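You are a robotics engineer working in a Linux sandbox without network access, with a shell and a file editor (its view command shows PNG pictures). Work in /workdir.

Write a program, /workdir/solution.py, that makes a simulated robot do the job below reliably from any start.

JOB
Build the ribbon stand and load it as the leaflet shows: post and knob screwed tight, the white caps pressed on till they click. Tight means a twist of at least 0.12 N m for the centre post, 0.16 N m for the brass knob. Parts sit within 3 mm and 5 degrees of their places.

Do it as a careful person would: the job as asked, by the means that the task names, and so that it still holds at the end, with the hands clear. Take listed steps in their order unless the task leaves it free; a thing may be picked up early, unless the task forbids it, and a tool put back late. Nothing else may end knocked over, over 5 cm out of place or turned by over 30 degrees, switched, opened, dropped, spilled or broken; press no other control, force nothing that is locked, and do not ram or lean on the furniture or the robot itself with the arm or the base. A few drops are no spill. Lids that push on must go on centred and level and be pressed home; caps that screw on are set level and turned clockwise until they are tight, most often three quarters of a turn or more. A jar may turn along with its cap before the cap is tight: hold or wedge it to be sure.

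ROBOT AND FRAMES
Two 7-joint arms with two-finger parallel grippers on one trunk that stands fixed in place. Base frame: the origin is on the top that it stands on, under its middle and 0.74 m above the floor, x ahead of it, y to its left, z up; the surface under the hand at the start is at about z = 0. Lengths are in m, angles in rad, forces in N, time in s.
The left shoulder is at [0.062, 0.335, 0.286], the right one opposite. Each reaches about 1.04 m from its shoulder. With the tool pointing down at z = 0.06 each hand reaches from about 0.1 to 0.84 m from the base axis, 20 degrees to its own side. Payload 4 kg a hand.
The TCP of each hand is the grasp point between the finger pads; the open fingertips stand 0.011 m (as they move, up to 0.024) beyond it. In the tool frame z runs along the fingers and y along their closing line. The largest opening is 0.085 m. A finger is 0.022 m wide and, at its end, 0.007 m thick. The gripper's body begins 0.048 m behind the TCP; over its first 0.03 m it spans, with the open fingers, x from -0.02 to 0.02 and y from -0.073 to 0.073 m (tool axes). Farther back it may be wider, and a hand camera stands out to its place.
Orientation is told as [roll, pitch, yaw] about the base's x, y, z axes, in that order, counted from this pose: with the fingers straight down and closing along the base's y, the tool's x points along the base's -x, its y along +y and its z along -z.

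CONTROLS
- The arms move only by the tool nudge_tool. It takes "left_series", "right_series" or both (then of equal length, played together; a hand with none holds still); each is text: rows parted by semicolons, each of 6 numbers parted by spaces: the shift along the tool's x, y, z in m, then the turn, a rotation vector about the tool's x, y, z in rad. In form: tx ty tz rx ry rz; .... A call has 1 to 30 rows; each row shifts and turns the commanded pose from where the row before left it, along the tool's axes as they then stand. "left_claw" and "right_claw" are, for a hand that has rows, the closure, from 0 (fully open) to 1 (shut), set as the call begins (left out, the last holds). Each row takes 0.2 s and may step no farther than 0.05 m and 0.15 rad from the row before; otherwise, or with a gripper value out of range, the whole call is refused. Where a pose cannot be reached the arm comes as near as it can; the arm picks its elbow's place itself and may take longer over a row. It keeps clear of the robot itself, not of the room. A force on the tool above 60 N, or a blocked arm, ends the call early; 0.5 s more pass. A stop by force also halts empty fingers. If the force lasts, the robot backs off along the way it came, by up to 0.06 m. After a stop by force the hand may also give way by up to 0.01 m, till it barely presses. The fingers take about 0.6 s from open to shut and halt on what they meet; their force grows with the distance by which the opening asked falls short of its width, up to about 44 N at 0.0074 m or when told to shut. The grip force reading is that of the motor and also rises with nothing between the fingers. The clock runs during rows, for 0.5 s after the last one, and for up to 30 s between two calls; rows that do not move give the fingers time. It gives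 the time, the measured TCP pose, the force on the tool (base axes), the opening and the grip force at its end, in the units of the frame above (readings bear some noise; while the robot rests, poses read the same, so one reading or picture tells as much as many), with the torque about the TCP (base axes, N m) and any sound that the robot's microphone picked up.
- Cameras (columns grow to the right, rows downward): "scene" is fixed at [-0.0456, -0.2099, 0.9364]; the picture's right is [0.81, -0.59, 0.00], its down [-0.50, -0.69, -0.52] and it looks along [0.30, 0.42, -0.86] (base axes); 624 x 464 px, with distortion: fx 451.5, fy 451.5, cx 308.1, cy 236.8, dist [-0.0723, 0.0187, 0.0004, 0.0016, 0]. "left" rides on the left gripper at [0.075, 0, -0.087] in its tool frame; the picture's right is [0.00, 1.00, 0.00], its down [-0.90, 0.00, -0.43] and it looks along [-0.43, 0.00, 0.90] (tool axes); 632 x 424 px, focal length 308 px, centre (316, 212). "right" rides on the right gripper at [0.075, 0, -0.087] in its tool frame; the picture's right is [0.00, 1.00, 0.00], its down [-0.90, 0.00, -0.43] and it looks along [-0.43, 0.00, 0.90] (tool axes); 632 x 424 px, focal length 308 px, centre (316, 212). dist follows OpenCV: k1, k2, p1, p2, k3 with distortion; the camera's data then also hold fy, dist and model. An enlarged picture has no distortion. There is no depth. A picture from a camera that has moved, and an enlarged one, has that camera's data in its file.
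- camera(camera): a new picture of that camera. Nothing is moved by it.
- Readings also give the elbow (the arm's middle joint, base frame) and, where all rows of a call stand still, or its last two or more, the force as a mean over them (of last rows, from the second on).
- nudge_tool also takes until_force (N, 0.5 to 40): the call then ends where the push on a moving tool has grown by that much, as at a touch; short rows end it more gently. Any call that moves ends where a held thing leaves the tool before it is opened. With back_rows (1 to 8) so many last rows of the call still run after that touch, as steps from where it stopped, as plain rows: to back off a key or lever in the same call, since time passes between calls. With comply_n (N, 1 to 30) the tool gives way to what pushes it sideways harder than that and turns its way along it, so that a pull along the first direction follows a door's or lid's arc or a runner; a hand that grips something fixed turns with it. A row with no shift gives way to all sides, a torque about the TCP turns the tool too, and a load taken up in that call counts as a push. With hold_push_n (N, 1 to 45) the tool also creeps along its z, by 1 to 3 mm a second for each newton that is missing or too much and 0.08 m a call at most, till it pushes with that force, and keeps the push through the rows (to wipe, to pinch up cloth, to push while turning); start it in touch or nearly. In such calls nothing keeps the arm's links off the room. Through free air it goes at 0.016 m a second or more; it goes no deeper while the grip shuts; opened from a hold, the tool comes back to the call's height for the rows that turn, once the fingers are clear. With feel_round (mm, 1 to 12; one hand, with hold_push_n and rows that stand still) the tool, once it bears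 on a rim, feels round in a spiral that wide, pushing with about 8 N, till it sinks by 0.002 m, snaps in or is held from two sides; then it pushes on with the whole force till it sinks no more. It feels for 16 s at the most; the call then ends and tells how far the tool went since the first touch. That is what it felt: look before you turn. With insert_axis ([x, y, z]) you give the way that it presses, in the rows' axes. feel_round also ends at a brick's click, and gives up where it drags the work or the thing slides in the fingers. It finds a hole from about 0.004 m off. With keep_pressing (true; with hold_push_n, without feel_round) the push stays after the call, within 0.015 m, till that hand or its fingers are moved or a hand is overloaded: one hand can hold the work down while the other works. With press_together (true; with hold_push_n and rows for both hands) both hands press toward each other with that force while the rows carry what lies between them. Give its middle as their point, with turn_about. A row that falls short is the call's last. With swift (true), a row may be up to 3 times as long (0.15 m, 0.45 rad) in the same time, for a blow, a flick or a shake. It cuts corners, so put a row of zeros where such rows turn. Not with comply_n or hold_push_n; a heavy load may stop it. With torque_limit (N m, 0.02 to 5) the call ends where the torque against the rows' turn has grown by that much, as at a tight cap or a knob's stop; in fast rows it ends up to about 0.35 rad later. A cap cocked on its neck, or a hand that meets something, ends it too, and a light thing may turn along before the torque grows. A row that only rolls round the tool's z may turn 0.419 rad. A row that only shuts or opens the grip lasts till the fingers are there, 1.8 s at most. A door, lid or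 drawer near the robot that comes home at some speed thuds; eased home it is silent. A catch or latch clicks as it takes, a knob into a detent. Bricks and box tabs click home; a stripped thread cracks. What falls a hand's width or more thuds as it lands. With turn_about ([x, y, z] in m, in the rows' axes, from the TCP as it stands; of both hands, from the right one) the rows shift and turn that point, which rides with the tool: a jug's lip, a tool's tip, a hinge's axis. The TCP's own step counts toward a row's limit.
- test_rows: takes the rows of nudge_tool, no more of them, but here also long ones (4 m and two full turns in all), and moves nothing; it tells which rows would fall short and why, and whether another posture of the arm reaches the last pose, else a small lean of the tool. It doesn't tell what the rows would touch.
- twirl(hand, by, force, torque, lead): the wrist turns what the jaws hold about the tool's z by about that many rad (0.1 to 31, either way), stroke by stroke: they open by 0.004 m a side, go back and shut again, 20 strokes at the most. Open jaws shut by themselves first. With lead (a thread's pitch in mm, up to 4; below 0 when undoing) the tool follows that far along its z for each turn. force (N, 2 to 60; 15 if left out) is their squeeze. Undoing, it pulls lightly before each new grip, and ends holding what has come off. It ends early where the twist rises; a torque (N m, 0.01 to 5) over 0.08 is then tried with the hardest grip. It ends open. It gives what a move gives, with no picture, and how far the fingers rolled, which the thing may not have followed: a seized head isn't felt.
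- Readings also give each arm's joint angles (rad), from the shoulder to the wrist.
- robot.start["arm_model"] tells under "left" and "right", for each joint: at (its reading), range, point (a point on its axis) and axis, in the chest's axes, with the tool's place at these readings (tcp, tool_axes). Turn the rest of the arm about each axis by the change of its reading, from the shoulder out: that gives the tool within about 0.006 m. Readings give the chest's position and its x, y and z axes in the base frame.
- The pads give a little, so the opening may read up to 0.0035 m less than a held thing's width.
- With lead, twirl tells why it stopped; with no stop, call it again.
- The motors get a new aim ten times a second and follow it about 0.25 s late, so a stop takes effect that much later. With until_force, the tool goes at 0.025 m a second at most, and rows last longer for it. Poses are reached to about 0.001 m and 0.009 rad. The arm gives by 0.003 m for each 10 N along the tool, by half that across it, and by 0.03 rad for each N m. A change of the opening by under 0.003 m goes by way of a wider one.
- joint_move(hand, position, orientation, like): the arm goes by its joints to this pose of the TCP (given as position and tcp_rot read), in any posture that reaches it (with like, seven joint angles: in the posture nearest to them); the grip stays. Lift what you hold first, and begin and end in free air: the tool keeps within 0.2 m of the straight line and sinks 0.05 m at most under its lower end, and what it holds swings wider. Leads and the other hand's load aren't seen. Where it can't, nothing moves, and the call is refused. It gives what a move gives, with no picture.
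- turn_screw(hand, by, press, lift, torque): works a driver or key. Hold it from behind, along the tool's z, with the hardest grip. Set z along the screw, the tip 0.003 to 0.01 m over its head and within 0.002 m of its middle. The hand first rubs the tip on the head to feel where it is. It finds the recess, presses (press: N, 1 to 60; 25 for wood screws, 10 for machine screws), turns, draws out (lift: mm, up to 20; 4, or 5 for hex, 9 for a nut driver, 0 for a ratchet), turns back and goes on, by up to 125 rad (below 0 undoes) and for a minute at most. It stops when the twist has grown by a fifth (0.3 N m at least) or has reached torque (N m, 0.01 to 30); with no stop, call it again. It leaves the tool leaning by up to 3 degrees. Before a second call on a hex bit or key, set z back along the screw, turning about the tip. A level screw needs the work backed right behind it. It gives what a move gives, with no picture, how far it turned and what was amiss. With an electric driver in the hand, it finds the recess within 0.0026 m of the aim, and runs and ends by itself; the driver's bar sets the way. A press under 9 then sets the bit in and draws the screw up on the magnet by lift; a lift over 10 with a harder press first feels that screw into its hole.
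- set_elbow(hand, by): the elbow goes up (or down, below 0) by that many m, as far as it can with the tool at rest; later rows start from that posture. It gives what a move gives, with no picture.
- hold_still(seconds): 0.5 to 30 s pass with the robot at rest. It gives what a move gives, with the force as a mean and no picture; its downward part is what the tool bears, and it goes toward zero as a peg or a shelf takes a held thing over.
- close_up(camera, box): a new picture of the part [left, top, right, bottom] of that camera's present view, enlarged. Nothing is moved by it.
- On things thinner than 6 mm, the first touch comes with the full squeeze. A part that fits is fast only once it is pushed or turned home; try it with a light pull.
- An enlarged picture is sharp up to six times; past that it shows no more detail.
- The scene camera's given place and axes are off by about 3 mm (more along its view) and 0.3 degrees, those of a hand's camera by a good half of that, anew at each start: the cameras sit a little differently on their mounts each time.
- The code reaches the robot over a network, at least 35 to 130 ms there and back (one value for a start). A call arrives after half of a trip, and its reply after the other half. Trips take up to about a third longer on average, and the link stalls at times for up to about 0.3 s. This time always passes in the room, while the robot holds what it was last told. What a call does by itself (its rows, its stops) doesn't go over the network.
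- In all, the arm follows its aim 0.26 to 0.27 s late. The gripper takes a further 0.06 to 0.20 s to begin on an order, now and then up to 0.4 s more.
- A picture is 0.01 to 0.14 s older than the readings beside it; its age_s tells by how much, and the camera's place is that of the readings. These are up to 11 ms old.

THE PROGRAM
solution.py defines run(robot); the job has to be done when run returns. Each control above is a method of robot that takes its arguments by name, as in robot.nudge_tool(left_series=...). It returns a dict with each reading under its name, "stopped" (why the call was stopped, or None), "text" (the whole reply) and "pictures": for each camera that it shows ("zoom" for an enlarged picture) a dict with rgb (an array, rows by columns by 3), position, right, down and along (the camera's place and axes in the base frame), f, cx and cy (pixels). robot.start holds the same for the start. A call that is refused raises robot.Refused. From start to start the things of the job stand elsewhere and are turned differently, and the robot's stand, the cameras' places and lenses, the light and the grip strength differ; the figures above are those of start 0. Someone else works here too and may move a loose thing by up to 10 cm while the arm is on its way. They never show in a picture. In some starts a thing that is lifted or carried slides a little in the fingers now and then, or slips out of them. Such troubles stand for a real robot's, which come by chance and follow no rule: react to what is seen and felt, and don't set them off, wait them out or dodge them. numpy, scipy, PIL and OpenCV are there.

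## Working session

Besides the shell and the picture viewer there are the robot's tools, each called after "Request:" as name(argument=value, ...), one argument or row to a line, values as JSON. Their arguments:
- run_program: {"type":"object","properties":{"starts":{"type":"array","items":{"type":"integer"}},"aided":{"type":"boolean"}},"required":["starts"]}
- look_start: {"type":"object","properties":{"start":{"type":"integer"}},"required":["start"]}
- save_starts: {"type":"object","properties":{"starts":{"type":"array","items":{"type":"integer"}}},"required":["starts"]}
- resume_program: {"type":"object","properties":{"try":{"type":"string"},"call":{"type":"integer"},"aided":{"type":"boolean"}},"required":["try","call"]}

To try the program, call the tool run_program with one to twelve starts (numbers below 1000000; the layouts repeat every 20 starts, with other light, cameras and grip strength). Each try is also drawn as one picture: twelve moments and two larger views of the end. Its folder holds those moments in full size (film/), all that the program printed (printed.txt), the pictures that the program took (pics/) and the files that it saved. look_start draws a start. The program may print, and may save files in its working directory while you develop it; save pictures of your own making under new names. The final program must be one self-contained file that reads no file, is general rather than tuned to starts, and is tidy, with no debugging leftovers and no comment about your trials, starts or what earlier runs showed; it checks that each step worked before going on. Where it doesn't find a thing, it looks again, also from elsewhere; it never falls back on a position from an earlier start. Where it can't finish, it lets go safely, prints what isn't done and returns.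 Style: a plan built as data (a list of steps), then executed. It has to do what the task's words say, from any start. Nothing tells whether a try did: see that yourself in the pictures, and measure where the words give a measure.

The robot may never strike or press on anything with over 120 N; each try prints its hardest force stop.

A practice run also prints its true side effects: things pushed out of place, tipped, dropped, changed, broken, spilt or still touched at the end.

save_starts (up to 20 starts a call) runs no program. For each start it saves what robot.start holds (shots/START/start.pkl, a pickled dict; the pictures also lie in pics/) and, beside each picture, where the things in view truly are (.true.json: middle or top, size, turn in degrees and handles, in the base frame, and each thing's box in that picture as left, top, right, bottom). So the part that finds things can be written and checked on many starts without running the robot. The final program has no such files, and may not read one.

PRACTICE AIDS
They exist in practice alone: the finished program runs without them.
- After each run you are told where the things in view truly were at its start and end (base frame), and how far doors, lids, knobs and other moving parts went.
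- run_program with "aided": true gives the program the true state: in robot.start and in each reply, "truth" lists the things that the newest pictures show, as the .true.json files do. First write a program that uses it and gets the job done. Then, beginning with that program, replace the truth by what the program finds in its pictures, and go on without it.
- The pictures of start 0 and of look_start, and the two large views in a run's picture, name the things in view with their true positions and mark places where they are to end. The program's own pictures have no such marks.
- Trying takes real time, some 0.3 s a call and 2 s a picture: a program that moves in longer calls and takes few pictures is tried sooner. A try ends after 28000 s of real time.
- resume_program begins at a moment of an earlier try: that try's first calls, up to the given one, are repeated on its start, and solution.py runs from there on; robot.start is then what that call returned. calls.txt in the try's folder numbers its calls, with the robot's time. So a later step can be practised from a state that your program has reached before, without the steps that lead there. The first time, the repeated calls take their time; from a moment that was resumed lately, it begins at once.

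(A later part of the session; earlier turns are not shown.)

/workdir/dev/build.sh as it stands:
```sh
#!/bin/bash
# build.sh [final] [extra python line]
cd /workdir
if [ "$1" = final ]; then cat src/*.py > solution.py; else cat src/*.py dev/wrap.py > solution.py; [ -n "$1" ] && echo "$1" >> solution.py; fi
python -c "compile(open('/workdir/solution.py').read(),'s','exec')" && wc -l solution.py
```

```bash
cd /workdir && cat src/45_scene.py src/50_arm.py
```

```text
# ---------------------------------------------------------------- finding things

FLAT_SLACK = np.array([0.004, 0.004, 0.002, 0., 0., 0.05])      # shift and turn that a fit may need
LEVEL_SLACK = np.array([0.004, 0.004, 0., 0., 0., 0.05])
FREE_SLACK = np.array([0.003, 0.003, 0.003, 0.2, 0.2, 0.2])
MAST = (-0.02, 0.)          # where the mast of the robot's scene camera rises
SEEN = 0.28                 # a thing counts as seen from this share of its edges on


def nearest(pictures, point, count):
    return sorted((p for p in pictures if p.shows(point)), key=lambda p: apart(p.camera.p, point))[:count]


def turned(point, headings):
    return [Pose(point, turn(UP * heading)) for heading in headings]


def tilted(tilts):
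    """Rotations by each (tilt, count): by that tilt, to that many sides."""
    return [turn(toward(2 * np.pi * i / count) * tilt) for tilt, count in tilts for i in range(count)]


ALL_TILTS = tilted([(tilt, 1 + int(21 * np.sin(tilt))) for tilt in np.linspace(0, np.pi, 11)])


class Scene:
    """What has been seen on the table so far."""

    def __init__(self, shoulders):
        self.parts = [Part(f'{step.colour} {step.kind}', KINDS[step.kind], step.colour) for step in PLAN]
        self.base = self.mat = None
        self.table = Block(0.33, 0, 1., 0., 0., 0.4, 1.)
        self.clutter = []
        self.fixed = [Block(0, 0, 0., 9.),                                  # the table
                      Block(0.82, 0, 2., 0., 0., 0.1, 2.),                  # the wall behind it
                      Block(0.005, 0, 0.11, 0.06), Block(*MAST, 2., 0.05),  # the mast and its foot
                      *(Block(x, y, 2., 0.058) for x, y, _ in shoulders)]

    def ground(self):
        """The blocks of all that is no loose part."""
        return np.array(self.fixed + ([] if self.base is None else [Block(*self.base.p[:2], BASE_TOP, BASE_RADIUS)]))

    def part_blocks(self, without=None):
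        return [block for part in self.parts if part.pose is not None and part is not without
                for block in part.blocks()]

    def blocks(self, without=None):
        clutter = [cell for cell in self.clutter if without is None or without.pose is None
                   or apart(cell, without.pose.p) > without.shape.radius + 0.02]
        return np.array([*self.ground(), *self.part_blocks(without), *clutter])

    def move_base(self, base):
        for part in self.parts:
            if part.mounted:
                part.pose = base.carrying(self.base.inverse().carrying(part.pose))
        self.base = base

    def sightings(self, views, colour, radius):
        """Places of such patches that no known thing accounts for, the clearest first."""
        blobs = [(*blob, view.eye) for view in views for blob in view.blobs(colour, radius)]
        known = self.part_blocks()
        places = []
        for _, place, eye in sorted(blobs, key=lambda blob: -blob[0]):
            if (all(apart(place, other) > 0.012 + radius for other in places)
                    and distances(place, [self.table]).item() < 0
                    and not (known and distances(at_height(place, 0), known).min() < 0.004)
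                    and in_sight(eye, place + 0.04 * (eye - place), self.fixed + known)):
                places.append(place)
        return places

    def fixture(self, name, fits):
        fit = max(fits, key=lambda f: f.support, default=None)
        if fit is None or fit.share < SEEN:
            raise Mishap(f'the {name} was not seen')
        return fit.pose, heading_of(fit.pose.R[:, 0])

    def find_fixtures(self, pictures, views):
        """The base, its mat, the leaflet, and the rack with the post and the pegs."""
        base, heading = self.fixture('base', [
            best_fit(BASE, turned(at_height(place, BASE_TOP), np.arange(-1.1, 1.1, 0.1)),
                     nearest(pictures, place, 2), grid(0.003, 0.024, 0.024), 0.002, FLAT_SLACK)
            for place in self.sightings(views, 'brown', BASE_RADIUS)[:4]])
        base = max(turned(at_height(base.p, BASE_TOP), heading + np.array(list(RING_HEADINGS.values()))),
                   key=lambda pose: self.ring_match(pose, nearest(pictures, pose.p, 1)[0]))
        around = sorted(pictures, key=lambda p: apart(p.camera.p, base.p))
        mat, mat_heading = self.fixture('mat', [
            best_fit(MAT, turned(at_height(base.p, MAT_TOP), np.arange(-0.3, 0.31, 0.025)), around[:7],
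                     grid(0.008, 0.05, 0.08), 0.004, FLAT_SLACK)])
        leaflet, leaflet_heading = self.fixture('leaflet', [
            best_fit(LEAFLET, turned(at_height(base.p + [0.23, 0, 0], 0), np.arange(-0.42, 0.43, 0.035)), around[:4],
                     grid(0.008, 0.1, 0.18), 0.004, FLAT_SLACK, keep=6)])
        rack, rack_heading = self.fixture('rack', [
            best_fit(RACK, turned(at_height(place, RACK_TOP), np.arange(0, 6.28, 0.1)), nearest(pictures, place, 2),
                     grid(0.006, 0.07, 0.07), 0.003, FLAT_SLACK, keep=6)
            for place in self.sightings(views, 'wood', 0.03)[:4]])
        self.base, self.mat, self.table = base, mat, self.table._replace(y=base.p[1] - 0.14, half_y=0.64)
        self.fixed += [Block(0, mat.p[1] - 0.85, 2., 0., 0., 2., 0.1),      # the wall at the table's end
                       Block(*mat.p[:2], MAT_TOP, 0.002, mat_heading, *MAT_HALF),
                       Block(*leaflet.world([0.1, 0, 0])[:2], 0.275, 0., leaflet_heading, 0.1, LEAFLET_HALF + 0.006,
                             LEAFLET_SLOPE[0] / LEAFLET_SLOPE[2]),
                       Block(*rack.world([0, -0.0275, 0])[:2], RACK_TOP, 0.002, rack_heading, 0.025, 0.1025)]
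        racked = [part for part in self.parts if part.is_long]
        for part, along in zip(racked, (-0.105, -0.05, 0., 0.05)):
            part.pose = Pose(at_height(rack.world([0, along, 0]), 0.013 + part.shape.height / 2), np.eye(3))

    @staticmethod
    def ring_match(base, picture):
        total = 0
        for ring in RING_HEADINGS:
            pixels = picture.pixels(base.world(circle(0.03, SEATS[ring])))
            total += likeness(sample(picture.rgb, pixels[None]) / picture.lens.grey, ring).mean()
        return total

    def resting_poses(self, part, place):
        """The ways in which the part could lie at this place."""
        floors = sorted({floor_under(place + 0.015 * UP + aside, self.ground()) for aside in grid(0.012, 0.012, 0.012)})
        if part.shape is PLATE:
            return [pose for z in {0.023, *floors}
                    for pose in turned(at_height(place, z + 0.004), np.arange(0, 2.1, 0.07))]
        tilts = [(0., 1), (0.25, 4)]
        if part.is_long:
            tilts += [(np.pi / 2 + slope, 90) for slope in (0, 0.2, -0.2)]
        else:
            tilts += [(np.pi / 2, 28)] + [(0.97, 20)] * (part.shape is KNOB)
        tilts += [] if part.kind.reversible else [(np.pi, 1), (np.pi - 0.3, 4), (0.5, 6)]
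        return [Pose(at_height(place, floor + half_height(part.shape, R[:, 2])), R)
                for floor in floors for R in tilted(tilts)]

    def find_parts(self, pictures, views):
        """Rough places for the parts that have none, the largest first."""
        for part in sorted(self.parts, key=lambda p: -p.shape.radius):
            if part.pose is not None:
                continue
            places = self.sightings(views, part.colour, min(part.shape.radius, 0.03))
            if part.shape is CAP:
                part.pose = self.resting_poses(part, places[0])[0] if places else None
                continue
            fits = [best_fit(part.shape, [pose for pose in self.resting_poses(part, place) if abs(pose.R[2, 2]) > 0.9],
                             nearest(pictures, place, 2), grid(0.003, 0.015, 0.015, 0.003), 0.0015, FREE_SLACK, keep=2)
                    for place in places[:3]]
            fit = max(fits, key=lambda f: f.support, default=None)
            part.pose = fit.pose if fit and fit.share > 0.2 else None
            if part.shape is PLATE and part.pose is not None and part.pose.p[2] > 0.02:
                self.fixed.append(Block(*part.pose.p[:2], 0.023, 0.035))        # the disc that it rests on

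    def find_clutter(self, views):
        """Large coloured patches that are no part of the job, such as cloths."""
        known, cells = self.blocks()[1:], set()
        for view in views:
            hue, saturation, _ = cv2.split(cv2.cvtColor(view.colours, cv2.COLOR_RGB2HSV))
            covered = view.mean(view.valid & (saturation > 0.2) & (hue > 190), 0.012) > 0.9
            places = view.places[covered & (np.abs(view.places[..., 1] - view.eye[1]) < 0.25)][::9]
            cells |= {tuple(cell) for cell in (places[distances(places, known).min(1) > 0.02, :2] / 0.03).round()}
        self.clutter = [Block(0.03 * i, 0.03 * j, 0.05, 0.022) for i, j in cells]


# ---------------------------------------------------------------- the arms

UPPER_ARM, FOREARM, HAND_LENGTH = 0.4208, 0.3143, 0.3095
STEADY = 0.6                # seconds for the hand to come to rest before a picture
HIGHEST = 0.3               # the TCP stays at or below this height
CLEARANCE = 0.015           # kept from all things on the way


class Arm:
    def __init__(self, robot, side):
        self.robot, self.side, self.sign = robot, side, 1 if side == 'left' else -1
        self.reply = robot.start
        chest = Pose(np.array(robot.start['chest position']), np.array(robot.start['chest axes']).T)
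        first, second = robot.start['arm_model'][side]['point'][:2]
        self.shoulder = chest.world(at_height(first, second[2]))
        self.lens = Lens(np.full(3, 150, np.float32))
        self.part = self.held = None        # what it holds, and that part's pose in the tool's frame
        self.taken = None                   # that pose at the grasp, or just after the part last slid
        self.clicked = False

    def reading(self, name):
        return np.array(self.reply[f'{self.side}_{name}'], float)

    @property
    def pose(self):
        return Pose(self.reading('position'), Rotation.from_euler('xyz', self.reading('tcp_rot')).as_matrix() @ DOWN)

    @property
    def width(self):
        return round(float(self.reading('gripper_width')), 3)

    def balls(self):
        hand = hand_balls(self.width)
        return hand if self.part is None else np.r_[hand, self.part.balls(self.held)]

    def rest(self, middle):
        """Where it waits, out of the way of work around this y."""
        aside = np.clip(middle - 0.6 - self.shoulder[1], 0.24 * self.sign, 0.24)
        return Pose(at_height(self.shoulder, 0.28) + 0.32 * toward(np.arcsin(aside / 0.32)), attitude(0.))

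    def posture(self, pose):
        """The plain joint angles for this pose: the elbow up and the upper arm not twisted."""
        wrist = pose.world([0, 0, -HAND_LENGTH]) - self.shoulder
        reach, swing = np.linalg.norm(wrist), heading_of(wrist)
        elbow = np.arccos(np.clip((reach ** 2 - UPPER_ARM ** 2 - FOREARM ** 2) / (2 * UPPER_ARM * FOREARM), -1, 1))
        lift = np.arccos(wrist[2] / reach) - np.arctan2(FOREARM * np.sin(elbow), UPPER_ARM + FOREARM * np.cos(elbow))
        hand = (turn(UP * swing) @ turn([0, lift + elbow, 0])).T @ pose.R
        twist, bend, roll = heading_of(hand[:, 2]), np.arccos(min(hand[2, 2], 1)), -heading_of(hand[2])
        return np.array([-self.sign * swing, lift, 0, elbow, self.sign * twist, bend, self.sign * roll])

    def poses_at(self, postures):
        """The hand's poses for a table of plain joint angles."""
        swing, lift, _, elbow, twist, bend, roll = (postures * [-self.sign, 1, 1, 1, self.sign, 1, self.sign]).T
        upper, fore = (Rotation.from_euler('ZY', np.c_[swing, pitch]) for pitch in (lift, lift + elbow))
        hand = fore * Rotation.from_euler('ZYZ', np.c_[twist, bend, roll + np.pi])
        places = self.shoulder + upper.apply(UP * UPPER_ARM) + fore.apply(UP * FOREARM) + hand.apply(UP * HAND_LENGTH)
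        return list(map(Pose, places, hand.as_matrix()))

    def strain(self, pose):
        """A cost for working near the arm's limits; infinite beyond them."""
        swing, _, _, elbow, twist, bend, roll = np.abs(self.posture(pose))
        if swing > 2.2 or not 0.47 < elbow < 2.5 or twist > 1.9 or not 0.35 < bend < 1.95 or roll > 2.9:
            return np.inf
        if apart(np.linspace(self.shoulder, pose.world([0, 0, -HAND_LENGTH]), 20), MAST).min() < 0.085:
            return np.inf
        return 0.1 * (roll / 2.75) ** 4 + 0.3 * max(0, 1 - elbow)

    def stopovers(self, end):
        """Poses above one end of a way, and farther out in the open, that the way may pass through."""
        outward = self.shoulder + 0.33 * toward(heading_of(end.p - self.shoulder))
        heights = [*np.arange(end.p[2] + 0.04, HIGHEST - 0.02, 0.05), HIGHEST]
        poses = [Pose(at_height(end.p, z), end.R) for z in heights]
        poses += [Pose(at_height(place, z), attitude(end.heading))
                  for place in (end.p, outward, (0.3, end.p[1])) for z in (0.14, 0.22, HIGHEST)]
        return [pose for pose in poses if self.strain(pose) < np.inf]

    def route(self, goal, blocks, room):
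        """Postures between which straight moves of the joints lead to the goal, with this room to spare; or None."""
        balls, ends = self.balls(), (self.pose, goal)
        postures = np.array([self.posture(pose) for pose in (*ends, *self.stopovers(ends[0]), *self.stopovers(goal))])
        at_ends = [(end, gaps(end, balls, blocks) - 0.002) for end in ends]
        wanted = np.min([gaps(end.shifted(2 * room * UP), balls, blocks) - 0.004 for end in ends], 0).clip(max=room)

        def is_clear(pose):
            allowed = [gap + 0.3 * np.linalg.norm(pose.p - end.p) for end, gap in at_ends]
            return (pose.world([0, 0, -HAND_LENGTH])[2] < HIGHEST + HAND_LENGTH + 0.02
                    and (gaps(pose, balls, blocks) >= np.min([wanted, *allowed], 0)).all())

        @lru_cache(None)
        def is_free(leg):
            poses = self.poses_at(np.linspace(*postures[list(leg)], int(lengths[leg] / 0.025) + 3)[1:-1])
            return all(map(is_clear, poses[4::9] + poses))

        lengths = np.linalg.norm((postures[:, None] - postures) * [1, 1, 1, 1, 0.7, 0.7, 0.3], axis=2)
        costs = lengths + 0.15
        while True:
            to_go, onward = dijkstra(costs, indices=1, return_predecessors=True)
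            if to_go[0] == np.inf:
                return None
            way = [0]
            while way[-1] != 1:
                way.append(onward[way[-1]])
            blocked = next((leg for leg in zip(way, way[1:]) if not is_free(leg)), None)
            if blocked is None:
                return postures[way]
            costs[blocked] = costs[blocked[::-1]] = np.inf

    # -- moving

    def call(self, control, **arguments):
        """Runs a control; returns why it was stopped, if it was."""
        try:
            self.reply = getattr(self.robot, control)(**arguments)
        except self.robot.Refused as refusal:
            raise NoWay(f'the robot refused a move ({refusal})') from refusal
        self.clicked |= any(sound in str(self.reply.get('heard')) for sound in ('snap', 'click'))
        if self.part is not None and self.width < self.part.kind.width - 0.007:
            lost, self.part, self.held = self.part, None, None
            lost.pose, lost.last_seen = None, self.pose.p
            raise Mishap(f'the {lost.name} slipped out of the fingers')
        return self.reply['stopped']

    def send(self, rows, **options):
        for first in range(0, len(rows), 30):
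            series = ';'.join(' '.join(f'{x:.6f}' for x in row) for row in rows[first:first + 30])
            stopped = self.call('nudge_tool', **{self.side + '_series': series}, **options)
            if stopped:
                return stopped
        return None

    def shift(self, by):
        """Moves in a straight line through free air."""
        goal, count = self.pose.p + by, int(np.linalg.norm(by) / 0.02) + 1
        stopped = self.send([np.r_[by @ self.pose.R / count, 0, 0, 0]] * count)
        if stopped or np.linalg.norm(self.pose.p - goal) > 0.015:
            raise Mishap(stopped or 'the hand fell short of its aim')

    def settle(self, goal, point=(0, 0, 0)):
        """Goes to a goal nearby so that a point of the tool's frame is closely in place, as seen from above."""
        aim = goal
        for _ in range(3):
            try:
                self.swing_to(aim, self.reading('joint angles'))
            except NoWay:           # close to the robot itself, only straight moves are allowed
                self.shift(goal.world(point) - self.pose.world(point))
            error = at_height(goal.world(point) - self.pose.world(point), 0)
            if np.linalg.norm(error) < 0.0007:
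                break
            aim = aim.shifted(0.7 * error)

    def feel(self, by, force, step):
        """Goes straight until it meets that force; tells whether it did."""
        count = int(np.linalg.norm(by) / step) + 1
        return bool(self.send([np.r_[by @ self.pose.R / count, 0, 0, 0]] * count, until_force=force))

    def lower(self, depth, force, step=0.0015):
        return self.feel(-UP * max(depth, 0), force, step)

    def set_fingers(self, width):
        self.send([np.zeros(6)], **{self.side + '_claw': float(np.clip(1 - width / OPEN, 0, 1))})

    def twirl(self, by, torque):
        return self.call('twirl', hand=self.side, by=by, force=20., torque=torque, lead=THREAD_PITCH)

    def snug(self, by):
        """Gives what is between the open fingers a last, slow turn, as twirl may end with a slight turn back."""
        width = self.width
        self.set_fingers(0.)
        self.send([[0, 0, 0, 0, 0, 0.02]] * round(by / 0.02), torque_limit=0.32)
        self.set_fingers(width)

    def swing_to(self, pose, like=None):
        """Goes by the joints, into the plain posture or one like the given."""
        like = self.posture(pose) if like is None else like
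        stopped = self.call('joint_move', hand=self.side, position=pose.p.tolist(), like=like.tolist(),
                            orientation=Rotation.from_matrix(pose.R @ DOWN).as_euler('xyz').tolist())
        if stopped:
            raise Mishap(stopped)

    def untwist(self):
        """Turns the upper arm back, in small steps and with the hand in its place, where it has wandered round."""
        pose, now = self.pose, self.reading('joint angles')
        for share in np.linspace(0, 1, int(abs(now[2]) / 0.3 + 0.5) + 1)[1:]:
            self.swing_to(pose, now + share * wrapped(self.posture(pose) - now))

    def swing_along(self, route, goal):
        """Passes through the postures of a route, in short moves that cannot stray from it."""
        self.untwist()
        stops = []
        for here, there in zip(route, route[1:]):
            stops += list(np.linspace(here, there, int((np.abs(there - here) / ([0.7] * 6 + [2.5])).max()) + 2)[1:])
        for pose, like in zip([*self.poses_at(np.array(stops))[:-1], goal], stops):
            self.swing_to(pose, like)

    # -- looking

    def picture(self, data):
        return Picture(data, self.lens, [self.pose.world(block) for block in finger_blocks(self.width)])

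    def look(self):
        self.call('hold_still', seconds=STEADY)
        return self.picture(self.robot.camera(camera=self.side)['pictures'][self.side])

    def zoom(self, points, border):
        """An enlarged picture of these points with a border round them."""
        self.call('hold_still', seconds=STEADY)
        first = self.robot.start['pictures'][self.side]
        size = np.array(first['rgb'].shape[1::-1])
        seen = self.pose.carrying(CAMERA).local(points)
        depth = np.maximum(seen[:, 2:], 0.04)
        low, high = (size / 2 + first['f'] * (seen[:, :2] + side * border) / depth for side in (-1, 1))
        box = np.r_[np.clip(low.min(0), 0, size - 40), np.clip(high.max(0), 40, size)]
        data = self.robot.close_up(camera=self.side, box=box.astype(int).tolist())['pictures']['zoom']
        shrink = min(1., 4500 * depth.mean() / data['f'])
        rgb = cv2.resize(np.asarray(data['rgb'], np.uint8), None, fx=shrink, fy=shrink, interpolation=cv2.INTER_AREA)
        return self.picture({**data, 'rgb': rgb, **{key: data[key] * shrink for key in ('f', 'cx', 'cy')}})
```

```bash
cd /workdir && dev/build.sh final && python dev/undef.py | grep -v "unused local"; cp solution.py final_v28.py; md5sum solution.py; grep -nE "open\(|pickle|truth|_log|trial|start [0-9]" solution.py; awk 'length>120' solution.py | wc -l
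```

```text
1744 solution.py
unused globals {'run'}
unused methods set()
long lines []
f01bf30e2c04e6ada7e92d24e104cdfe  solution.py
0
```

Request:
run_program(
  starts=[600,601,602,605,607,611,613,619],
)

```text
start 600: the program crashed; ended at 43 s after 26 calls; force stops 0; side effects: none; picture: runs/036_start600/film.png
truly, at the start (base frame, m): stand peg middle [0.42, 0.57, 0.076], turned -90.0 degrees; stand peg middle [0.42, 0.52, 0.076], turned -90.0 degrees; stand peg middle [0.42, 0.47, 0.076], turned -90.0 degrees; ribbon spool middle [0.342, 0.0, 0.02], turned 41.0 degrees; ribbon spool middle [0.413, -0.188, 0.013], turned 110.0 degrees; ribbon spool middle [0.113, 0.113, 0.013], turned -123.0 degrees; tape roll middle [0.351, -0.081, 0.02], turned -26.0 degrees; tape roll middle [0.198, 0.007, 0.02], turned 32.0 degrees; tape roll middle [0.546, -0.035, 0.013], turned 14.0 degrees; twine bobbin middle [0.34, 0.083, 0.02], turned 11.0 degrees; twine bobbin middle [0.428, -0.015, 0.02], turned 34.0 degrees; twine bobbin middle [0.436, 0.096, 0.02], turned -146.0 degrees; top plate middle [0.289, 0.532, 0.027], turned -80.0 degrees; centre post middle [0.42, 0.415, 0.066], turned -90.0 degrees; peg cap middle [0.504, 0.555, 0.01], turned 176.0 degrees; peg cap middle [0.353, 0.419, 0.017], turned -42.0 degrees
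truly, at the end (base frame, m): stand peg middle [0.42, 0.57, 0.076], turned -90.0 degrees; stand peg middle [0.42, 0.52, 0.076], turned -90.0 degrees; stand peg middle [0.42, 0.47, 0.076], turned -90.0 degrees; ribbon spool middle [0.342, 0.0, 0.02], turned 41.0 degrees; ribbon spool middle [0.413, -0.188, 0.013], turned 110.0 degrees; ribbon spool middle [0.113, 0.113, 0.013], turned -123.0 degrees; tape roll middle [0.351, -0.081, 0.02], turned -26.0 degrees; tape roll middle [0.198, 0.007, 0.02], turned 32.0 degrees; twine bobbin middle [0.34, 0.083, 0.02], turned 11.0 degrees; twine bobbin middle [0.436, 0.096, 0.02], turned -146.0 degrees; top plate middle [0.289, 0.532, 0.027], turned -80.0 degrees; centre post middle [0.42, 0.415, 0.066], turned -90.0 degrees; peg cap middle [0.504, 0.555, 0.01], turned 176.0 degrees; peg cap middle [0.353, 0.419, 0.017], turned -42.0 degrees; peg cap middle [0.125, 0.274, 0.01], turned 55.0 degrees; brass knob middle [0.074, 0.44, 0.012], turned 175.0 degrees
Traceback (most recent call last):
  File "solution.py", line 1733, in run
    job.survey()
    ~~~~~~~~~~^^
  File "solution.py", line 1220, in survey
    self.scene.find_fixtures(pictures, [TopView(picture) for picture in pictures])
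    ~~~~~~~~~~~~~~~~~~~~~~~~^^^^^^^^^^^^^^^^^^^^^^^^^^^^^^^^^^^^^^^^^^^^^^^^^^^^^^
  File "solution.py", line 709, in find_fixtures
    best_fit(BASE, turned(at_height(place, BASE_TOP), np.arange(-1.1, 1.1, 0.1)),
    ~~~~~~~~^^^^^^^^^^^^^^^^^^^^^^^^^^^^^^^^^^^^^^^^^^^^^^^^^^^^^^^^^^^^^^^^^^^^^
  File "solution.py", line 473, in best_fit
    rough.append((support.max(), guess.shifted(shifts[support.argmax()])))
                  ^^^^^^^^^^^
AttributeError: 'int' object has no attribute 'max'

start 601: the program ran to its end; ended at 1539 s after 799 calls; force stops 0; side effects: none; picture: runs/036_start601/film.png
truly, at the start (base frame, m): stand peg middle [0.42, 0.57, 0.076], turned -90.0 degrees; stand peg middle [0.42, 0.52, 0.076], turned -90.0 degrees; stand peg middle [0.42, 0.47, 0.076], turned -90.0 degrees; ribbon spool middle [0.393, 0.098, 0.02], turned -153.0 degrees; ribbon spool middle [0.2, -0.071, 0.02], turned -30.0 degrees; ribbon spool middle [0.406, -0.016, 0.02], turned 40.0 degrees; tape roll middle [0.443, -0.194, 0.013], turned 119.0 degrees; tape roll middle [0.175, 0.293, 0.017], turned -33.0 degrees; tape roll middle [0.563, -0.073, 0.013], turned -113.0 degrees; twine bobbin middle [0.091, 0.087, 0.013], turned -115.0 degrees; twine bobbin middle [0.158, 0.014, 0.013], turned 32.0 degrees; twine bobbin middle [0.285, -0.001, 0.02], turned 100.0 degrees; top plate middle [0.289, 0.532, 0.027], turned -80.0 degrees; centre post middle [0.42, 0.415, 0.066], turned -90.0 degrees; peg cap middle [0.296, 0.075, 0.017], turned -169.0 degrees; peg cap middle [0.548, 0.52, 0.01], turned -111.0 degrees
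truly, at the end (base frame, m): stand peg middle [0.287, 0.202, 0.076], turned -148.0 degrees; ribbon spool middle [0.371, 0.251, 0.046], turned -157.0 degrees; ribbon spool middle [0.372, 0.25, 0.072], turned -45.0 degrees; ribbon spool middle [0.371, 0.25, 0.098], turned 40.0 degrees; tape roll middle [0.287, 0.299, 0.046], turned 149.0 degrees; tape roll middle [0.287, 0.299, 0.072], turned 10.0 degrees; tape roll middle [0.287, 0.299, 0.098], turned -172.0 degrees; twine bobbin middle [0.287, 0.201, 0.046], turned 154.0 degrees; twine bobbin middle [0.287, 0.201, 0.072], turned -58.0 degrees; twine bobbin middle [0.288, 0.202, 0.098], turned 114.0 degrees; top plate middle [0.33, 0.25, 0.121], turned -90.0 degrees; peg cap middle [0.371, 0.25, 0.138], turned 155.0 degrees; peg cap middle [0.287, 0.202, 0.138], turned -168.0 degrees; peg cap middle [0.287, 0.299, 0.138], turned -127.0 degrees; brass knob middle [0.315, 0.25, 0.137], turned -84.0 degrees; pink t-shirt middle [0.339, -0.325, 0.035], its own corners (two of the hem, then the upper outer ends) [[0.258, -0.321, 0.002], [0.334, -0.302, 0.001], [0.355, -0.423, 0.001], [0.278, -0.252, 0.003]], the middle of its top edge [0.431, -0.378, 0.002], 17% lying open
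The ribbon stand is built and loaded.

start 602: the program ran to its end; ended at 1524 s after 803 calls; force stops 0; side effects: none; picture: runs/036_start602/film.png
truly, at the start (base frame, m): stand peg middle [0.42, 0.27, 0.076], turned -90.0 degrees; stand peg middle [0.42, 0.22, 0.076], turned -90.0 degrees; stand peg middle [0.42, 0.17, 0.076], turned -90.0 degrees; ribbon spool middle [0.349, -0.201, 0.02], turned -80.0 degrees; ribbon spool middle [0.54, -0.275, 0.013], turned -141.0 degrees; ribbon spool middle [0.213, -0.492, 0.013], turned -156.0 degrees; tape roll middle [0.278, -0.317, 0.02], turned -3.0 degrees; tape roll middle [0.405, -0.36, 0.02], turned -25.0 degrees; tape roll middle [0.427, -0.212, 0.02], turned -52.0 degrees; twine bobbin middle [0.309, -0.474, 0.013], turned -40.0 degrees; twine bobbin middle [0.205, -0.314, 0.02], turned -167.0 degrees; twine bobbin middle [0.133, -0.26, 0.013], turned 158.0 degrees; top plate middle [0.289, 0.232, 0.027], turned -80.0 degrees; centre post middle [0.42, 0.115, 0.066], turned -90.0 degrees; peg cap middle [0.2, 0.0, 0.017], turned -89.0 degrees; peg cap middle [0.208, 0.113, 0.017], turned 88.0 degrees
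truly, at the end (base frame, m): stand peg middle [0.371, -0.051, 0.076], turned -43.0 degrees; stand peg middle [0.287, -0.002, 0.076], turned -78.0 degrees; stand peg middle [0.286, -0.099, 0.076], turned -90.0 degrees; ribbon spool middle [0.372, -0.05, 0.046], turned -81.0 degrees; ribbon spool middle [0.37, -0.05, 0.072], turned -51.0 degrees; ribbon spool middle [0.37, -0.05, 0.098], turned -155.0 degrees; tape roll middle [0.287, -0.001, 0.046], turned 57.0 degrees; tape roll middle [0.287, -0.001, 0.072], turned 111.0 degrees; tape roll middle [0.287, -0.002, 0.098], turned -22.0 degrees; twine bobbin middle [0.287, -0.099, 0.046], turned 171.0 degrees; twine bobbin middle [0.287, -0.099, 0.072], turned 43.0 degrees; twine bobbin middle [0.287, -0.1, 0.098], turned 69.0 degrees; top plate middle [0.328, -0.051, 0.121], turned -91.0 degrees; centre post middle [0.315, -0.05, 0.086], turned -90.0 degrees; peg cap middle [0.286, -0.099, 0.138], turned -135.0 degrees; peg cap middle [0.287, -0.002, 0.138], turned 89.0 degrees
The ribbon stand is built and loaded.

start 605: the program ran to its end; ended at 1575 s after 816 calls; force stops 0; side effects: none; picture: runs/036_start605/film.png
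truly, at the start (base frame, m): stand peg middle [0.42, 0.27, 0.076], turned -90.0 degrees; stand peg middle [0.42, 0.22, 0.076], turned -90.0 degrees; stand peg middle [0.42, 0.17, 0.076], turned -90.0 degrees; ribbon spool middle [0.445, -0.506, 0.013], turned 62.0 degrees; ribbon spool middle [0.533, -0.456, 0.013], turned 26.0 degrees; ribbon spool middle [0.122, -0.122, 0.013], turned -107.0 degrees; tape roll middle [0.249, -0.449, 0.017], turned 104.0 degrees; tape roll middle [0.422, -0.205, 0.02], turned 140.0 degrees; tape roll middle [0.383, -0.349, 0.02], turned 76.0 degrees; twine bobbin middle [0.526, -0.316, 0.013], turned -166.0 degrees; twine bobbin middle [0.315, -0.318, 0.02], turned 89.0 degrees; twine bobbin middle [0.206, -0.362, 0.02], turned -138.0 degrees; top plate middle [0.289, 0.232, 0.027], turned -80.0 degrees; centre post middle [0.42, 0.115, 0.066], turned -90.0 degrees; peg cap middle [0.506, 0.228, 0.01], turned -10.0 degrees; peg cap middle [0.548, 0.264, 0.01], turned -119.0 degrees
truly, at the end (base frame, m): stand peg middle [0.37, -0.05, 0.076], turned -89.0 degrees; stand peg middle [0.287, -0.001, 0.076], turned -178.0 degrees; stand peg middle [0.286, -0.098, 0.076], turned -123.0 degrees; ribbon spool middle [0.371, -0.049, 0.046], turned 47.0 degrees; ribbon spool middle [0.371, -0.049, 0.072], turned -4.0 degrees; ribbon spool middle [0.371, -0.049, 0.098], turned -153.0 degrees; tape roll middle [0.287, -0.002, 0.046], turned 117.0 degrees; tape roll middle [0.286, -0.002, 0.072], turned -86.0 degrees; tape roll middle [0.286, -0.002, 0.098], turned 90.0 degrees; twine bobbin middle [0.286, -0.099, 0.046], turned -134.0 degrees; twine bobbin middle [0.287, -0.099, 0.072], turned -107.0 degrees; twine bobbin middle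 [0.288, -0.099, 0.098], turned -94.0 degrees; top plate middle [0.328, -0.05, 0.121], turned -90.0 degrees; centre post middle [0.314, -0.05, 0.086], turned -90.0 degrees; peg cap middle [0.37, -0.05, 0.138], turned -99.0 degrees; peg cap middle [0.287, -0.001, 0.138], turned -149.0 degrees
The ribbon stand is built and loaded.

start 607: the program ran to its end; ended at 1699 s after 870 calls; force stops 0; side effects: none; picture: runs/036_start607/film.png
truly, at the start (base frame, m): stand peg middle [0.37, 0.52, 0.076], turned -90.0 degrees; stand peg middle [0.37, 0.47, 0.076], turned -90.0 degrees; stand peg middle [0.37, 0.42, 0.076], turned -90.0 degrees; ribbon spool middle [0.129, -0.04, 0.017], turned -179.0 degrees; ribbon spool middle [0.475, -0.178, 0.013], turned 24.0 degrees; ribbon spool middle [0.031, -0.127, 0.013], turned -96.0 degrees; tape roll middle [0.401, 0.014, 0.02], turned -173.0 degrees; tape roll middle [0.191, -0.157, 0.02], turned -70.0 degrees; tape roll middle [0.075, 0.18, 0.013], turned 88.0 degrees; twine bobbin middle [0.129, 0.081, 0.017], turned 149.0 degrees; twine bobbin middle [0.328, -0.154, 0.02], turned -167.0 degrees; twine bobbin middle [0.262, -0.03, 0.02], turned -10.0 degrees; top plate middle [0.239, 0.482, 0.027], turned -80.0 degrees; centre post middle [0.37, 0.365, 0.066], turned -90.0 degrees; peg cap middle [0.397, 0.065, 0.017], turned -167.0 degrees; peg cap middle [0.373, 0.567, 0.017], turned 180.0 degrees
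truly, at the end (base frame, m): stand peg middle [0.321, 0.2, 0.076], turned -75.0 degrees; stand peg middle [0.237, 0.249, 0.076], turned 136.0 degrees; ribbon spool middle [0.32, 0.201, 0.072], turned 144.0 degrees; ribbon spool middle [0.321, 0.2, 0.098], turned -97.0 degrees; tape roll middle [0.238, 0.248, 0.046], turned -39.0 degrees; tape roll middle [0.237, 0.249, 0.072], turned -68.0 degrees; tape roll middle [0.237, 0.248, 0.098], turned 103.0 degrees; twine bobbin middle [0.237, 0.152, 0.046], turned 59.0 degrees; twine bobbin middle [0.237, 0.151, 0.072], turned 133.0 degrees; twine bobbin middle [0.237, 0.152, 0.098], turned -25.0 degrees; top plate middle [0.279, 0.2, 0.121], turned -91.0 degrees; centre post middle [0.265, 0.2, 0.086], turned -90.0 degrees; peg cap middle [0.237, 0.249, 0.138], turned 133.0 degrees; peg cap middle [0.321, 0.2, 0.138], turned -64.0 degrees; peg cap middle [0.237, 0.152, 0.138], turned 119.0 degrees; brass knob middle [0.265, 0.2, 0.137], turned 46.0 degrees
Setback: the place cannot be seen.
The ribbon stand is built and loaded.

start 611: the program ran to its end; ended at 1689 s after 870 calls; force stops 0; side effects: none; picture: runs/036_start611/film.png
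truly, at the start (base frame, m): stand peg middle [0.42, 0.47, 0.076], turned -90.0 degrees; stand peg middle [0.42, 0.42, 0.076], turned -90.0 degrees; stand peg middle [0.42, 0.37, 0.076], turned -90.0 degrees; ribbon spool middle [0.168, -0.025, 0.013], turned -177.0 degrees; ribbon spool middle [0.345, -0.247, 0.017], turned 3.0 degrees; ribbon spool middle [0.244, -0.008, 0.02], turned -90.0 degrees; tape roll middle [0.343, -0.078, 0.02], turned -163.0 degrees; tape roll middle [0.409, -0.161, 0.02], turned 116.0 degrees; tape roll middle [0.328, -0.158, 0.02], turned 54.0 degrees; twine bobbin middle [0.13, -0.135, 0.013], turned 30.0 degrees; twine bobbin middle [0.117, 0.084, 0.013], turned -6.0 degrees; twine bobbin middle [0.569, -0.148, 0.013], turned -127.0 degrees; top plate middle [0.289, 0.432, 0.027], turned -80.0 degrees; centre post middle [0.42, 0.315, 0.066], turned -90.0 degrees; peg cap middle [0.104, 0.245, 0.01], turned -146.0 degrees; peg cap middle [0.524, 0.456, 0.01], turned 26.0 degrees
truly, at the end (base frame, m): stand peg middle [0.371, 0.15, 0.076], turned -90.0 degrees; stand peg middle [0.287, 0.101, 0.076], turned -131.0 degrees; ribbon spool middle [0.372, 0.15, 0.046], turned -178.0 degrees; ribbon spool middle [0.371, 0.151, 0.072], turned -41.0 degrees; ribbon spool middle [0.372, 0.15, 0.098], turned -89.0 degrees; tape roll middle [0.288, 0.198, 0.046], turned -133.0 degrees; tape roll middle [0.287, 0.199, 0.072], turned 131.0 degrees; tape roll middle [0.288, 0.199, 0.098], turned 9.0 degrees; twine bobbin middle [0.287, 0.102, 0.046], turned 0.0 degrees; twine bobbin middle [0.288, 0.102, 0.072], turned -51.0 degrees; twine bobbin middle [0.288, 0.102, 0.098], turned -66.0 degrees; top plate middle [0.33, 0.15, 0.121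], turned -90.0 degrees; centre post middle [0.315, 0.15, 0.086], turned -90.0 degrees; peg cap middle [0.371, 0.15, 0.138], turned -146.0 degrees; peg cap middle [0.287, 0.101, 0.138], turned 41.0 degrees; peg cap middle [0.287, 0.199, 0.138], turned 150.0 degrees
Setback: the cream bobbin is no longer where it was seen.
The ribbon stand is built and loaded.

start 613: the program ran to its end; ended at 1564 s after 838 calls; force stops 0; side effects: none; picture: runs/036_start613/film.png
truly, at the start (base frame, m): stand peg middle [0.42, 0.27, 0.076], turned -90.0 degrees; stand peg middle [0.42, 0.22, 0.076], turned -90.0 degrees; stand peg middle [0.42, 0.17, 0.076], turned -90.0 degrees; ribbon spool middle [0.473, -0.49, 0.013], turned 83.0 degrees; ribbon spool middle [0.182, -0.367, 0.018], turned -78.0 degrees; ribbon spool middle [0.114, -0.183, 0.013], turned -90.0 degrees; tape roll middle [0.547, -0.283, 0.013], turned -80.0 degrees; tape roll middle [0.388, -0.308, 0.02], turned -177.0 degrees; tape roll middle [0.428, -0.219, 0.02], turned 12.0 degrees; twine bobbin middle [0.273, -0.475, 0.013], turned 72.0 degrees; twine bobbin middle [0.182, -0.291, 0.017], turned 151.0 degrees; twine bobbin middle [0.434, -0.375, 0.02], turned 113.0 degrees; top plate middle [0.289, 0.232, 0.027], turned -80.0 degrees; centre post middle [0.42, 0.115, 0.066], turned -90.0 degrees; peg cap middle [0.304, 0.104, 0.017], turned 38.0 degrees; peg cap middle [0.185, 0.027, 0.01], turned -172.0 degrees
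truly, at the end (base frame, m): stand peg middle [0.371, -0.05, 0.076], turned -93.0 degrees; stand peg middle [0.287, -0.002, 0.076], turned 179.0 degrees; ribbon spool middle [0.372, -0.05, 0.046], turned 69.0 degrees; ribbon spool middle [0.37, -0.049, 0.072], turned -77.0 degrees; ribbon spool middle [0.371, -0.049, 0.098], turned -89.0 degrees; tape roll middle [0.287, -0.001, 0.046], turned 55.0 degrees; tape roll middle [0.287, -0.002, 0.072], turned 169.0 degrees; tape roll middle [0.286, -0.001, 0.098], turned 48.0 degrees; twine bobbin middle [0.286, -0.098, 0.046], turned -78.0 degrees; twine bobbin middle [0.287, -0.098, 0.072], turned 47.0 degrees; twine bobbin middle [0.287, -0.099, 0.098], turned 113.0 degrees; top plate middle [0.329, -0.05, 0.121], turned -91.0 degrees; centre post middle [0.315, -0.05, 0.086], turned -120.0 degrees; peg cap middle [0.286, -0.098, 0.138], turned 61.0 degrees; peg cap middle [0.287, -0.002, 0.138], turned -112.0 degrees; peg cap middle [0.371, -0.05, 0.138], turned 117.0 degrees
Setback: the yellow tape is no longer where it was seen.
The ribbon stand is built and loaded.

start 619: the program ran to its end; ended at 1728 s after 941 calls; force stops 0; side effects: none; picture: runs/036_start619/film.png
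truly, at the start (base frame, m): stand peg middle [0.42, 0.57, 0.076], turned -90.0 degrees; stand peg middle [0.42, 0.52, 0.076], turned -90.0 degrees; stand peg middle [0.42, 0.47, 0.076], turned -90.0 degrees; ribbon spool middle [0.416, -0.076, 0.02], turned -90.0 degrees; ribbon spool middle [0.242, -0.1, 0.02], turned -38.0 degrees; tape roll middle [0.343, 0.082, 0.02], turned 26.0 degrees; tape roll middle [0.171, 0.322, 0.016], turned 1.0 degrees; tape roll middle [0.474, -0.18, 0.013], turned 140.0 degrees; twine bobbin middle [0.457, 0.046, 0.02], turned 58.0 degrees; twine bobbin middle [0.33, -0.093, 0.02], turned 139.0 degrees; twine bobbin middle [0.507, -0.09, 0.013], turned 98.0 degrees; top plate middle [0.289, 0.532, 0.027], turned -80.0 degrees; centre post middle [0.42, 0.415, 0.066], turned -90.0 degrees; peg cap middle [0.137, 0.536, 0.01], turned -28.0 degrees; peg cap middle [0.515, 0.345, 0.01], turned 42.0 degrees; peg cap middle [0.498, 0.276, 0.01], turned 178.0 degrees
truly, at the end (base frame, m): stand peg middle [0.371, 0.25, 0.076], turned -150.0 degrees; stand peg middle [0.287, 0.299, 0.076], turned -60.0 degrees; stand peg middle [0.287, 0.202, 0.076], turned -135.0 degrees; ribbon spool middle [0.372, 0.25, 0.046], turned -157.0 degrees; ribbon spool middle [0.371, 0.251, 0.072], turned -90.0 degrees; ribbon spool middle [0.371, 0.25, 0.098], turned -38.0 degrees; tape roll middle [0.288, 0.299, 0.046], turned 71.0 degrees; tape roll middle [0.287, 0.3, 0.072], turned 44.0 degrees; tape roll middle [0.287, 0.299, 0.098], turned 141.0 degrees; twine bobbin middle [0.287, 0.202, 0.046], turned 59.0 degrees; twine bobbin middle [0.287, 0.203, 0.072], turned -161.0 degrees; twine bobbin middle [0.287, 0.202, 0.098], turned 112.0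 degrees; top plate middle [0.329, 0.25, 0.121], turned -90.0 degrees; centre post middle [0.315, 0.25, 0.086], turned -90.0 degrees; peg cap middle [0.371, 0.25, 0.138], turned -27.0 degrees; peg cap middle [0.287, 0.299, 0.138], turned 140.0 degrees
Setback: the red spool is no longer where it was seen.
The ribbon stand is built and loaded.
```

```bash
cd /workdir; ls runs/036_start600/pics | head -30; cat dev/wrap.py | head -80; cat dev/refix.py; tail -5 runs/036_start607/calls.txt | cut -c1-200
```

```text
000_left.json
000_left.png
000_right.json
000_right.png
000_scene.json
000_scene.png
004_right.json
004_right.png
007_right.json
007_right.png
011_right.json
011_right.png
014_right.json
014_right.png
020_left.json
020_left.png
023_left.json
023_left.png
027_left.json
027_left.png
030_left.json
030_left.png

# ======================= DEV WRAPPER (not part of the solution) =======================
import time as _t, pickle as _pk, os as _os, traceback as _tb, sys as _sys
cv2.setNumThreads(1)
np.set_printoptions(precision=4,suppress=True,linewidth=200)
_LOG=open('log.txt','w'); _S={'clock':0,'n':0,'k':0,'depth':0,'job':None,'t0':_t.time()}
def _log(*a): _LOG.write('%4d %6.1f '%(_S['n'],_S['clock'])+' '.join(str(x) for x in a)+'\n'); _LOG.flush()
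_print=print
def print(*a): _log('PRINT',*a); str(a[0]).startswith('Setback') or _print(*[str(x)[:100] for x in a])
def _ps(p):
    if p is None: return 'None'
    return '%s ax%s'%(p.p.round(4),p.R[:,2].round(3))
def rotvec_of(m): return Rotation.from_matrix(m).as_rotvec()
Pose.lean=property(lambda s:np.arctan2(s.R[2,0],-s.R[2,2]))
def _hp(p): return 'None' if p is None else '%s h%.2f l%.2f'%(p.p.round(4),wrapped(p.heading),p.lean)
def _pic(p): return dict(rgb=cv2.imencode('.jpg',p.rgb,[cv2.IMWRITE_JPEG_QUALITY,97,cv2.IMWRITE_JPEG_SAMPLING_FACTOR,cv2.IMWRITE_JPEG_SAMPLING_FACTOR_444])[1],f=p.f,centre=p.centre,given=tuple(p.given),error=tuple(p.lens.error),grey=p.lens.grey,clear=cv2.imencode('.png',p.clear)[1])
def _shape(s): return [k for k,v in globals().items() if v is s][0]
def _true(p):
    T=[np.array(t['centre'])-p for t in _S.get('truth') or [] if 'centre' in t]; d=min(T,key=np.linalg.norm,default=None)
    return '' if d is None or np.linalg.norm(d)>0.02 else 'true-fit %s'%(d*1000).round(1)
def _wrapfit(name):
    f=globals()[name]
    def g(shape,start,pictures,*a,**k):
        _S['depth']+=1
        try: r=f(shape,start,pictures,*a,**k)
        finally: _S['depth']-=1
        fr=_sys._getframe(1); who=fr.f_code.co_name
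        if _S['depth']==0 and not who.startswith('find_'):
            who+='<'+fr.f_back.f_code.co_name
            g0=start[0] if isinstance(start,list) else start; _S['k']+=1
            _log('  fit',_S['k'],who,_shape(shape),_ps(r.pose),'share %.2f sup %.3f'%(r.share,r.support),'d',((r.pose.p-g0.p)*1000).round(1),_true(r.pose.p))
            arm=_S['job'].arm
            _FITS.append(dict(k=_S['k'],who=who,shape=_shape(shape),guess=tuple(g0),pose=tuple(r.pose),share=r.share,pics=[_pic(p) for p in pictures],tool=tuple(arm.pose),width=arm.width,step=_S.get('step'),truth=_S.get('truth')))
        return r
    globals()[name]=g
_FITS=[]
for _n in ('best_fit','refined'): _wrapfit(_n)
def _wrap(cls,name,after=None,before=None):
    f=getattr(cls,name)
    def g(self,*a,**k):
        if before: _log(before(self,*a,**k))
        r=f(self,*a,**k)
        if after: _log(after(self,r,*a,**k))
        return r
    setattr(cls,name,g)
def _state(a): return '%s %s q3 %.1f q7 %.1f'%(a.side[0],_hp(a.pose),*a.reading('joint angles')[[2,6]])
_LAST=99
class _Done(BaseException): pass
def _step(s,step):
  _S['step']=tuple(step); _save(s)
  if sum(p.mounted for p in s.scene.parts)>=_LAST: raise _Done()
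  return '=== %s  cpu %.0f real %.0f'%(tuple(step),_t.process_time(),_t.time()-_S['t0'])
_STATES={}
def _save(j):
    _STATES[_S['n']]=dict(step=_S.get('step'),base=tuple(j.scene.base),mat=tuple(j.scene.mat),fixed=[tuple(b) for b in j.scene.fixed],clutter=[tuple(b) for b in j.scene.clutter],parts=[(None if p.pose is None else tuple(p.pose),p.mounted) for p in j.scene.parts],lens=[(a.lens.grey,tuple(a.lens.error)) for a in j.arms],arm=j.arm.side)
_wrap(Job,'carry_out',before=_step)
_wrap(Job,'survey',lambda s,r:'\n'.join('   %s %s'%(p.name,_ps(p.pose)) for p in s.scene.parts)+'\n   blocks %d'%len(s.scene.clutter))
_wrap(Job,'calibrate',lambda s,r:'calib %s %s %s base %s yaw %.4f'%(s.arm.side,s.arm.lens.error.p*1000,rotvec_of(s.arm.lens.error.R)*1000,s.scene.base.p,heading_of(s.scene.base.R[:,0])))
_wrap(Job,'choose_grasp',lambda s,r,*a:'PRINT no grasp' if r is None else ' grasp %s cost %.2f %s held %s slant %.2f put %s'%(r.arm.side,r.cost,_hp(r.pose),r.held.p,slant_of(r.held),r.put_down))
_wrap(Job,'check_grip',lambda s,r,*a:' held now %s'%_ps(s.arm.held),lambda s,*a:' held was %s w %.4f'%(_ps(s.arm.held),s.arm.reading('gripper_width')))
_wrap(Job,'travel',lambda s,r,g,*a,**k:'    travel %s err %s'%(_state(s.arm),((s.arm.pose.p-g.p)*1000).round(1)))
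_wrap(Arm,'settle',lambda s,r,g,point=(0,0,0),**k:'    settle err %s rot %s'%(((s.pose.world(point)-g.world(point))*1000).round(1),(rotvec_of(s.pose.R@g.R.T)*1000).round()))
_wrap(Arm,'lower',lambda s,r,*a,**k:'   lower %s -> %s %s F%s foot %s'%(np.round(a,4),r,s.pose.p,s.reading('contact_force'),None if s.part is None else _S['job'].foot()))
0 and _wrap(Arm,'swing_to',lambda s,r,g,*a:'    swing %s err %s'%(_state(s),((s.pose.p-g.p)*1000).round(1)))
_wrap(Job,'inspect',lambda s,r,*a:'   inspect -> %s clarity %.2f'%(_ps(r[0]),r[1]))
_wrap(Arm,'set_fingers',lambda s,r,w:'    fingers %.3f -> %.4f %s N F%s %s'%(w,s.reading('gripper_width'),s.reading('grip_force'),s.reading('contact_force'),s.pose.p))
_init=Job.__init__
def _jinit(s,r): _init(s,r); _S['job']=s
Job.__init__=_jinit
class _Robot:
    def __init__(s,r): s._r=r; s.start=r.start; s.Refused=r.Refused
    def __getattr__(s,name):
        def f(**k):
            _S['n']+=1
            r=getattr(s._r,name)(**k)
            if 'clock' in r: _S['clock']=r['clock']
            for _a in ('left','right'):
                _q=r.get(_a+'_joint angles')
                if _q is not None and abs(_q[2])>1.1 and _S['n']>20: _log('TWIST',_a,np.round(_q,2))
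            if r.get('heard'): _log('HEARD',r['heard'])
exec(open('/workdir/dev/vis.py').read())
import json,os
for n,s in [a.split(':') for a in sys.argv[1:]]:
    d=rundir(int(n),s); S=pickle.load(open(d+'/states.pkl','rb')); st=S[sorted(S)[0]]
    L={k:Lens(g,Pose(*e)) for k,(g,e) in zip(('left','right'),st['lens'])}; P=[]
    for f in sorted(glob.glob(d+'/pics/0[0-3]*t.png')):
        J=json.load(open(f[:-3]+'json')); J=J.get('camera',J) if isinstance(J.get('camera'),dict) else J
        if f.split('/')[-1].startswith('000') or abs(J['position'][2]-0.387)>0.006 or len(P)>=8: continue
        J['rgb']=cv2.imread(f)[...,::-1].copy(); p=Picture(J,L[f[:-4].split('_')[-1]],[])
        tool=p.given.carrying(CAMERA.inverse())
        for b in finger_blocks(0.085): p.hide(tool.world(b))
        P.append(p)
    sc=Scene([np.array([0.062,0.335,0.286]),np.array([0.062,-0.335,0.286])]); sc.find_fixtures(P,[TopView(p) for p in P])
    f=lambda F:(np.array(F[7:10])[:,[0,1,4]]*1000).round().astype(int).ravel()
    print(s,len(P),'before',f(st['fixed']),'after',f(sc.fixed))
860 1692.4 s joint_move
861 1693.5 s hold_still
862 1693.6 s close_up
863 1696.1 s joint_move
864 1698.8 s joint_move
```

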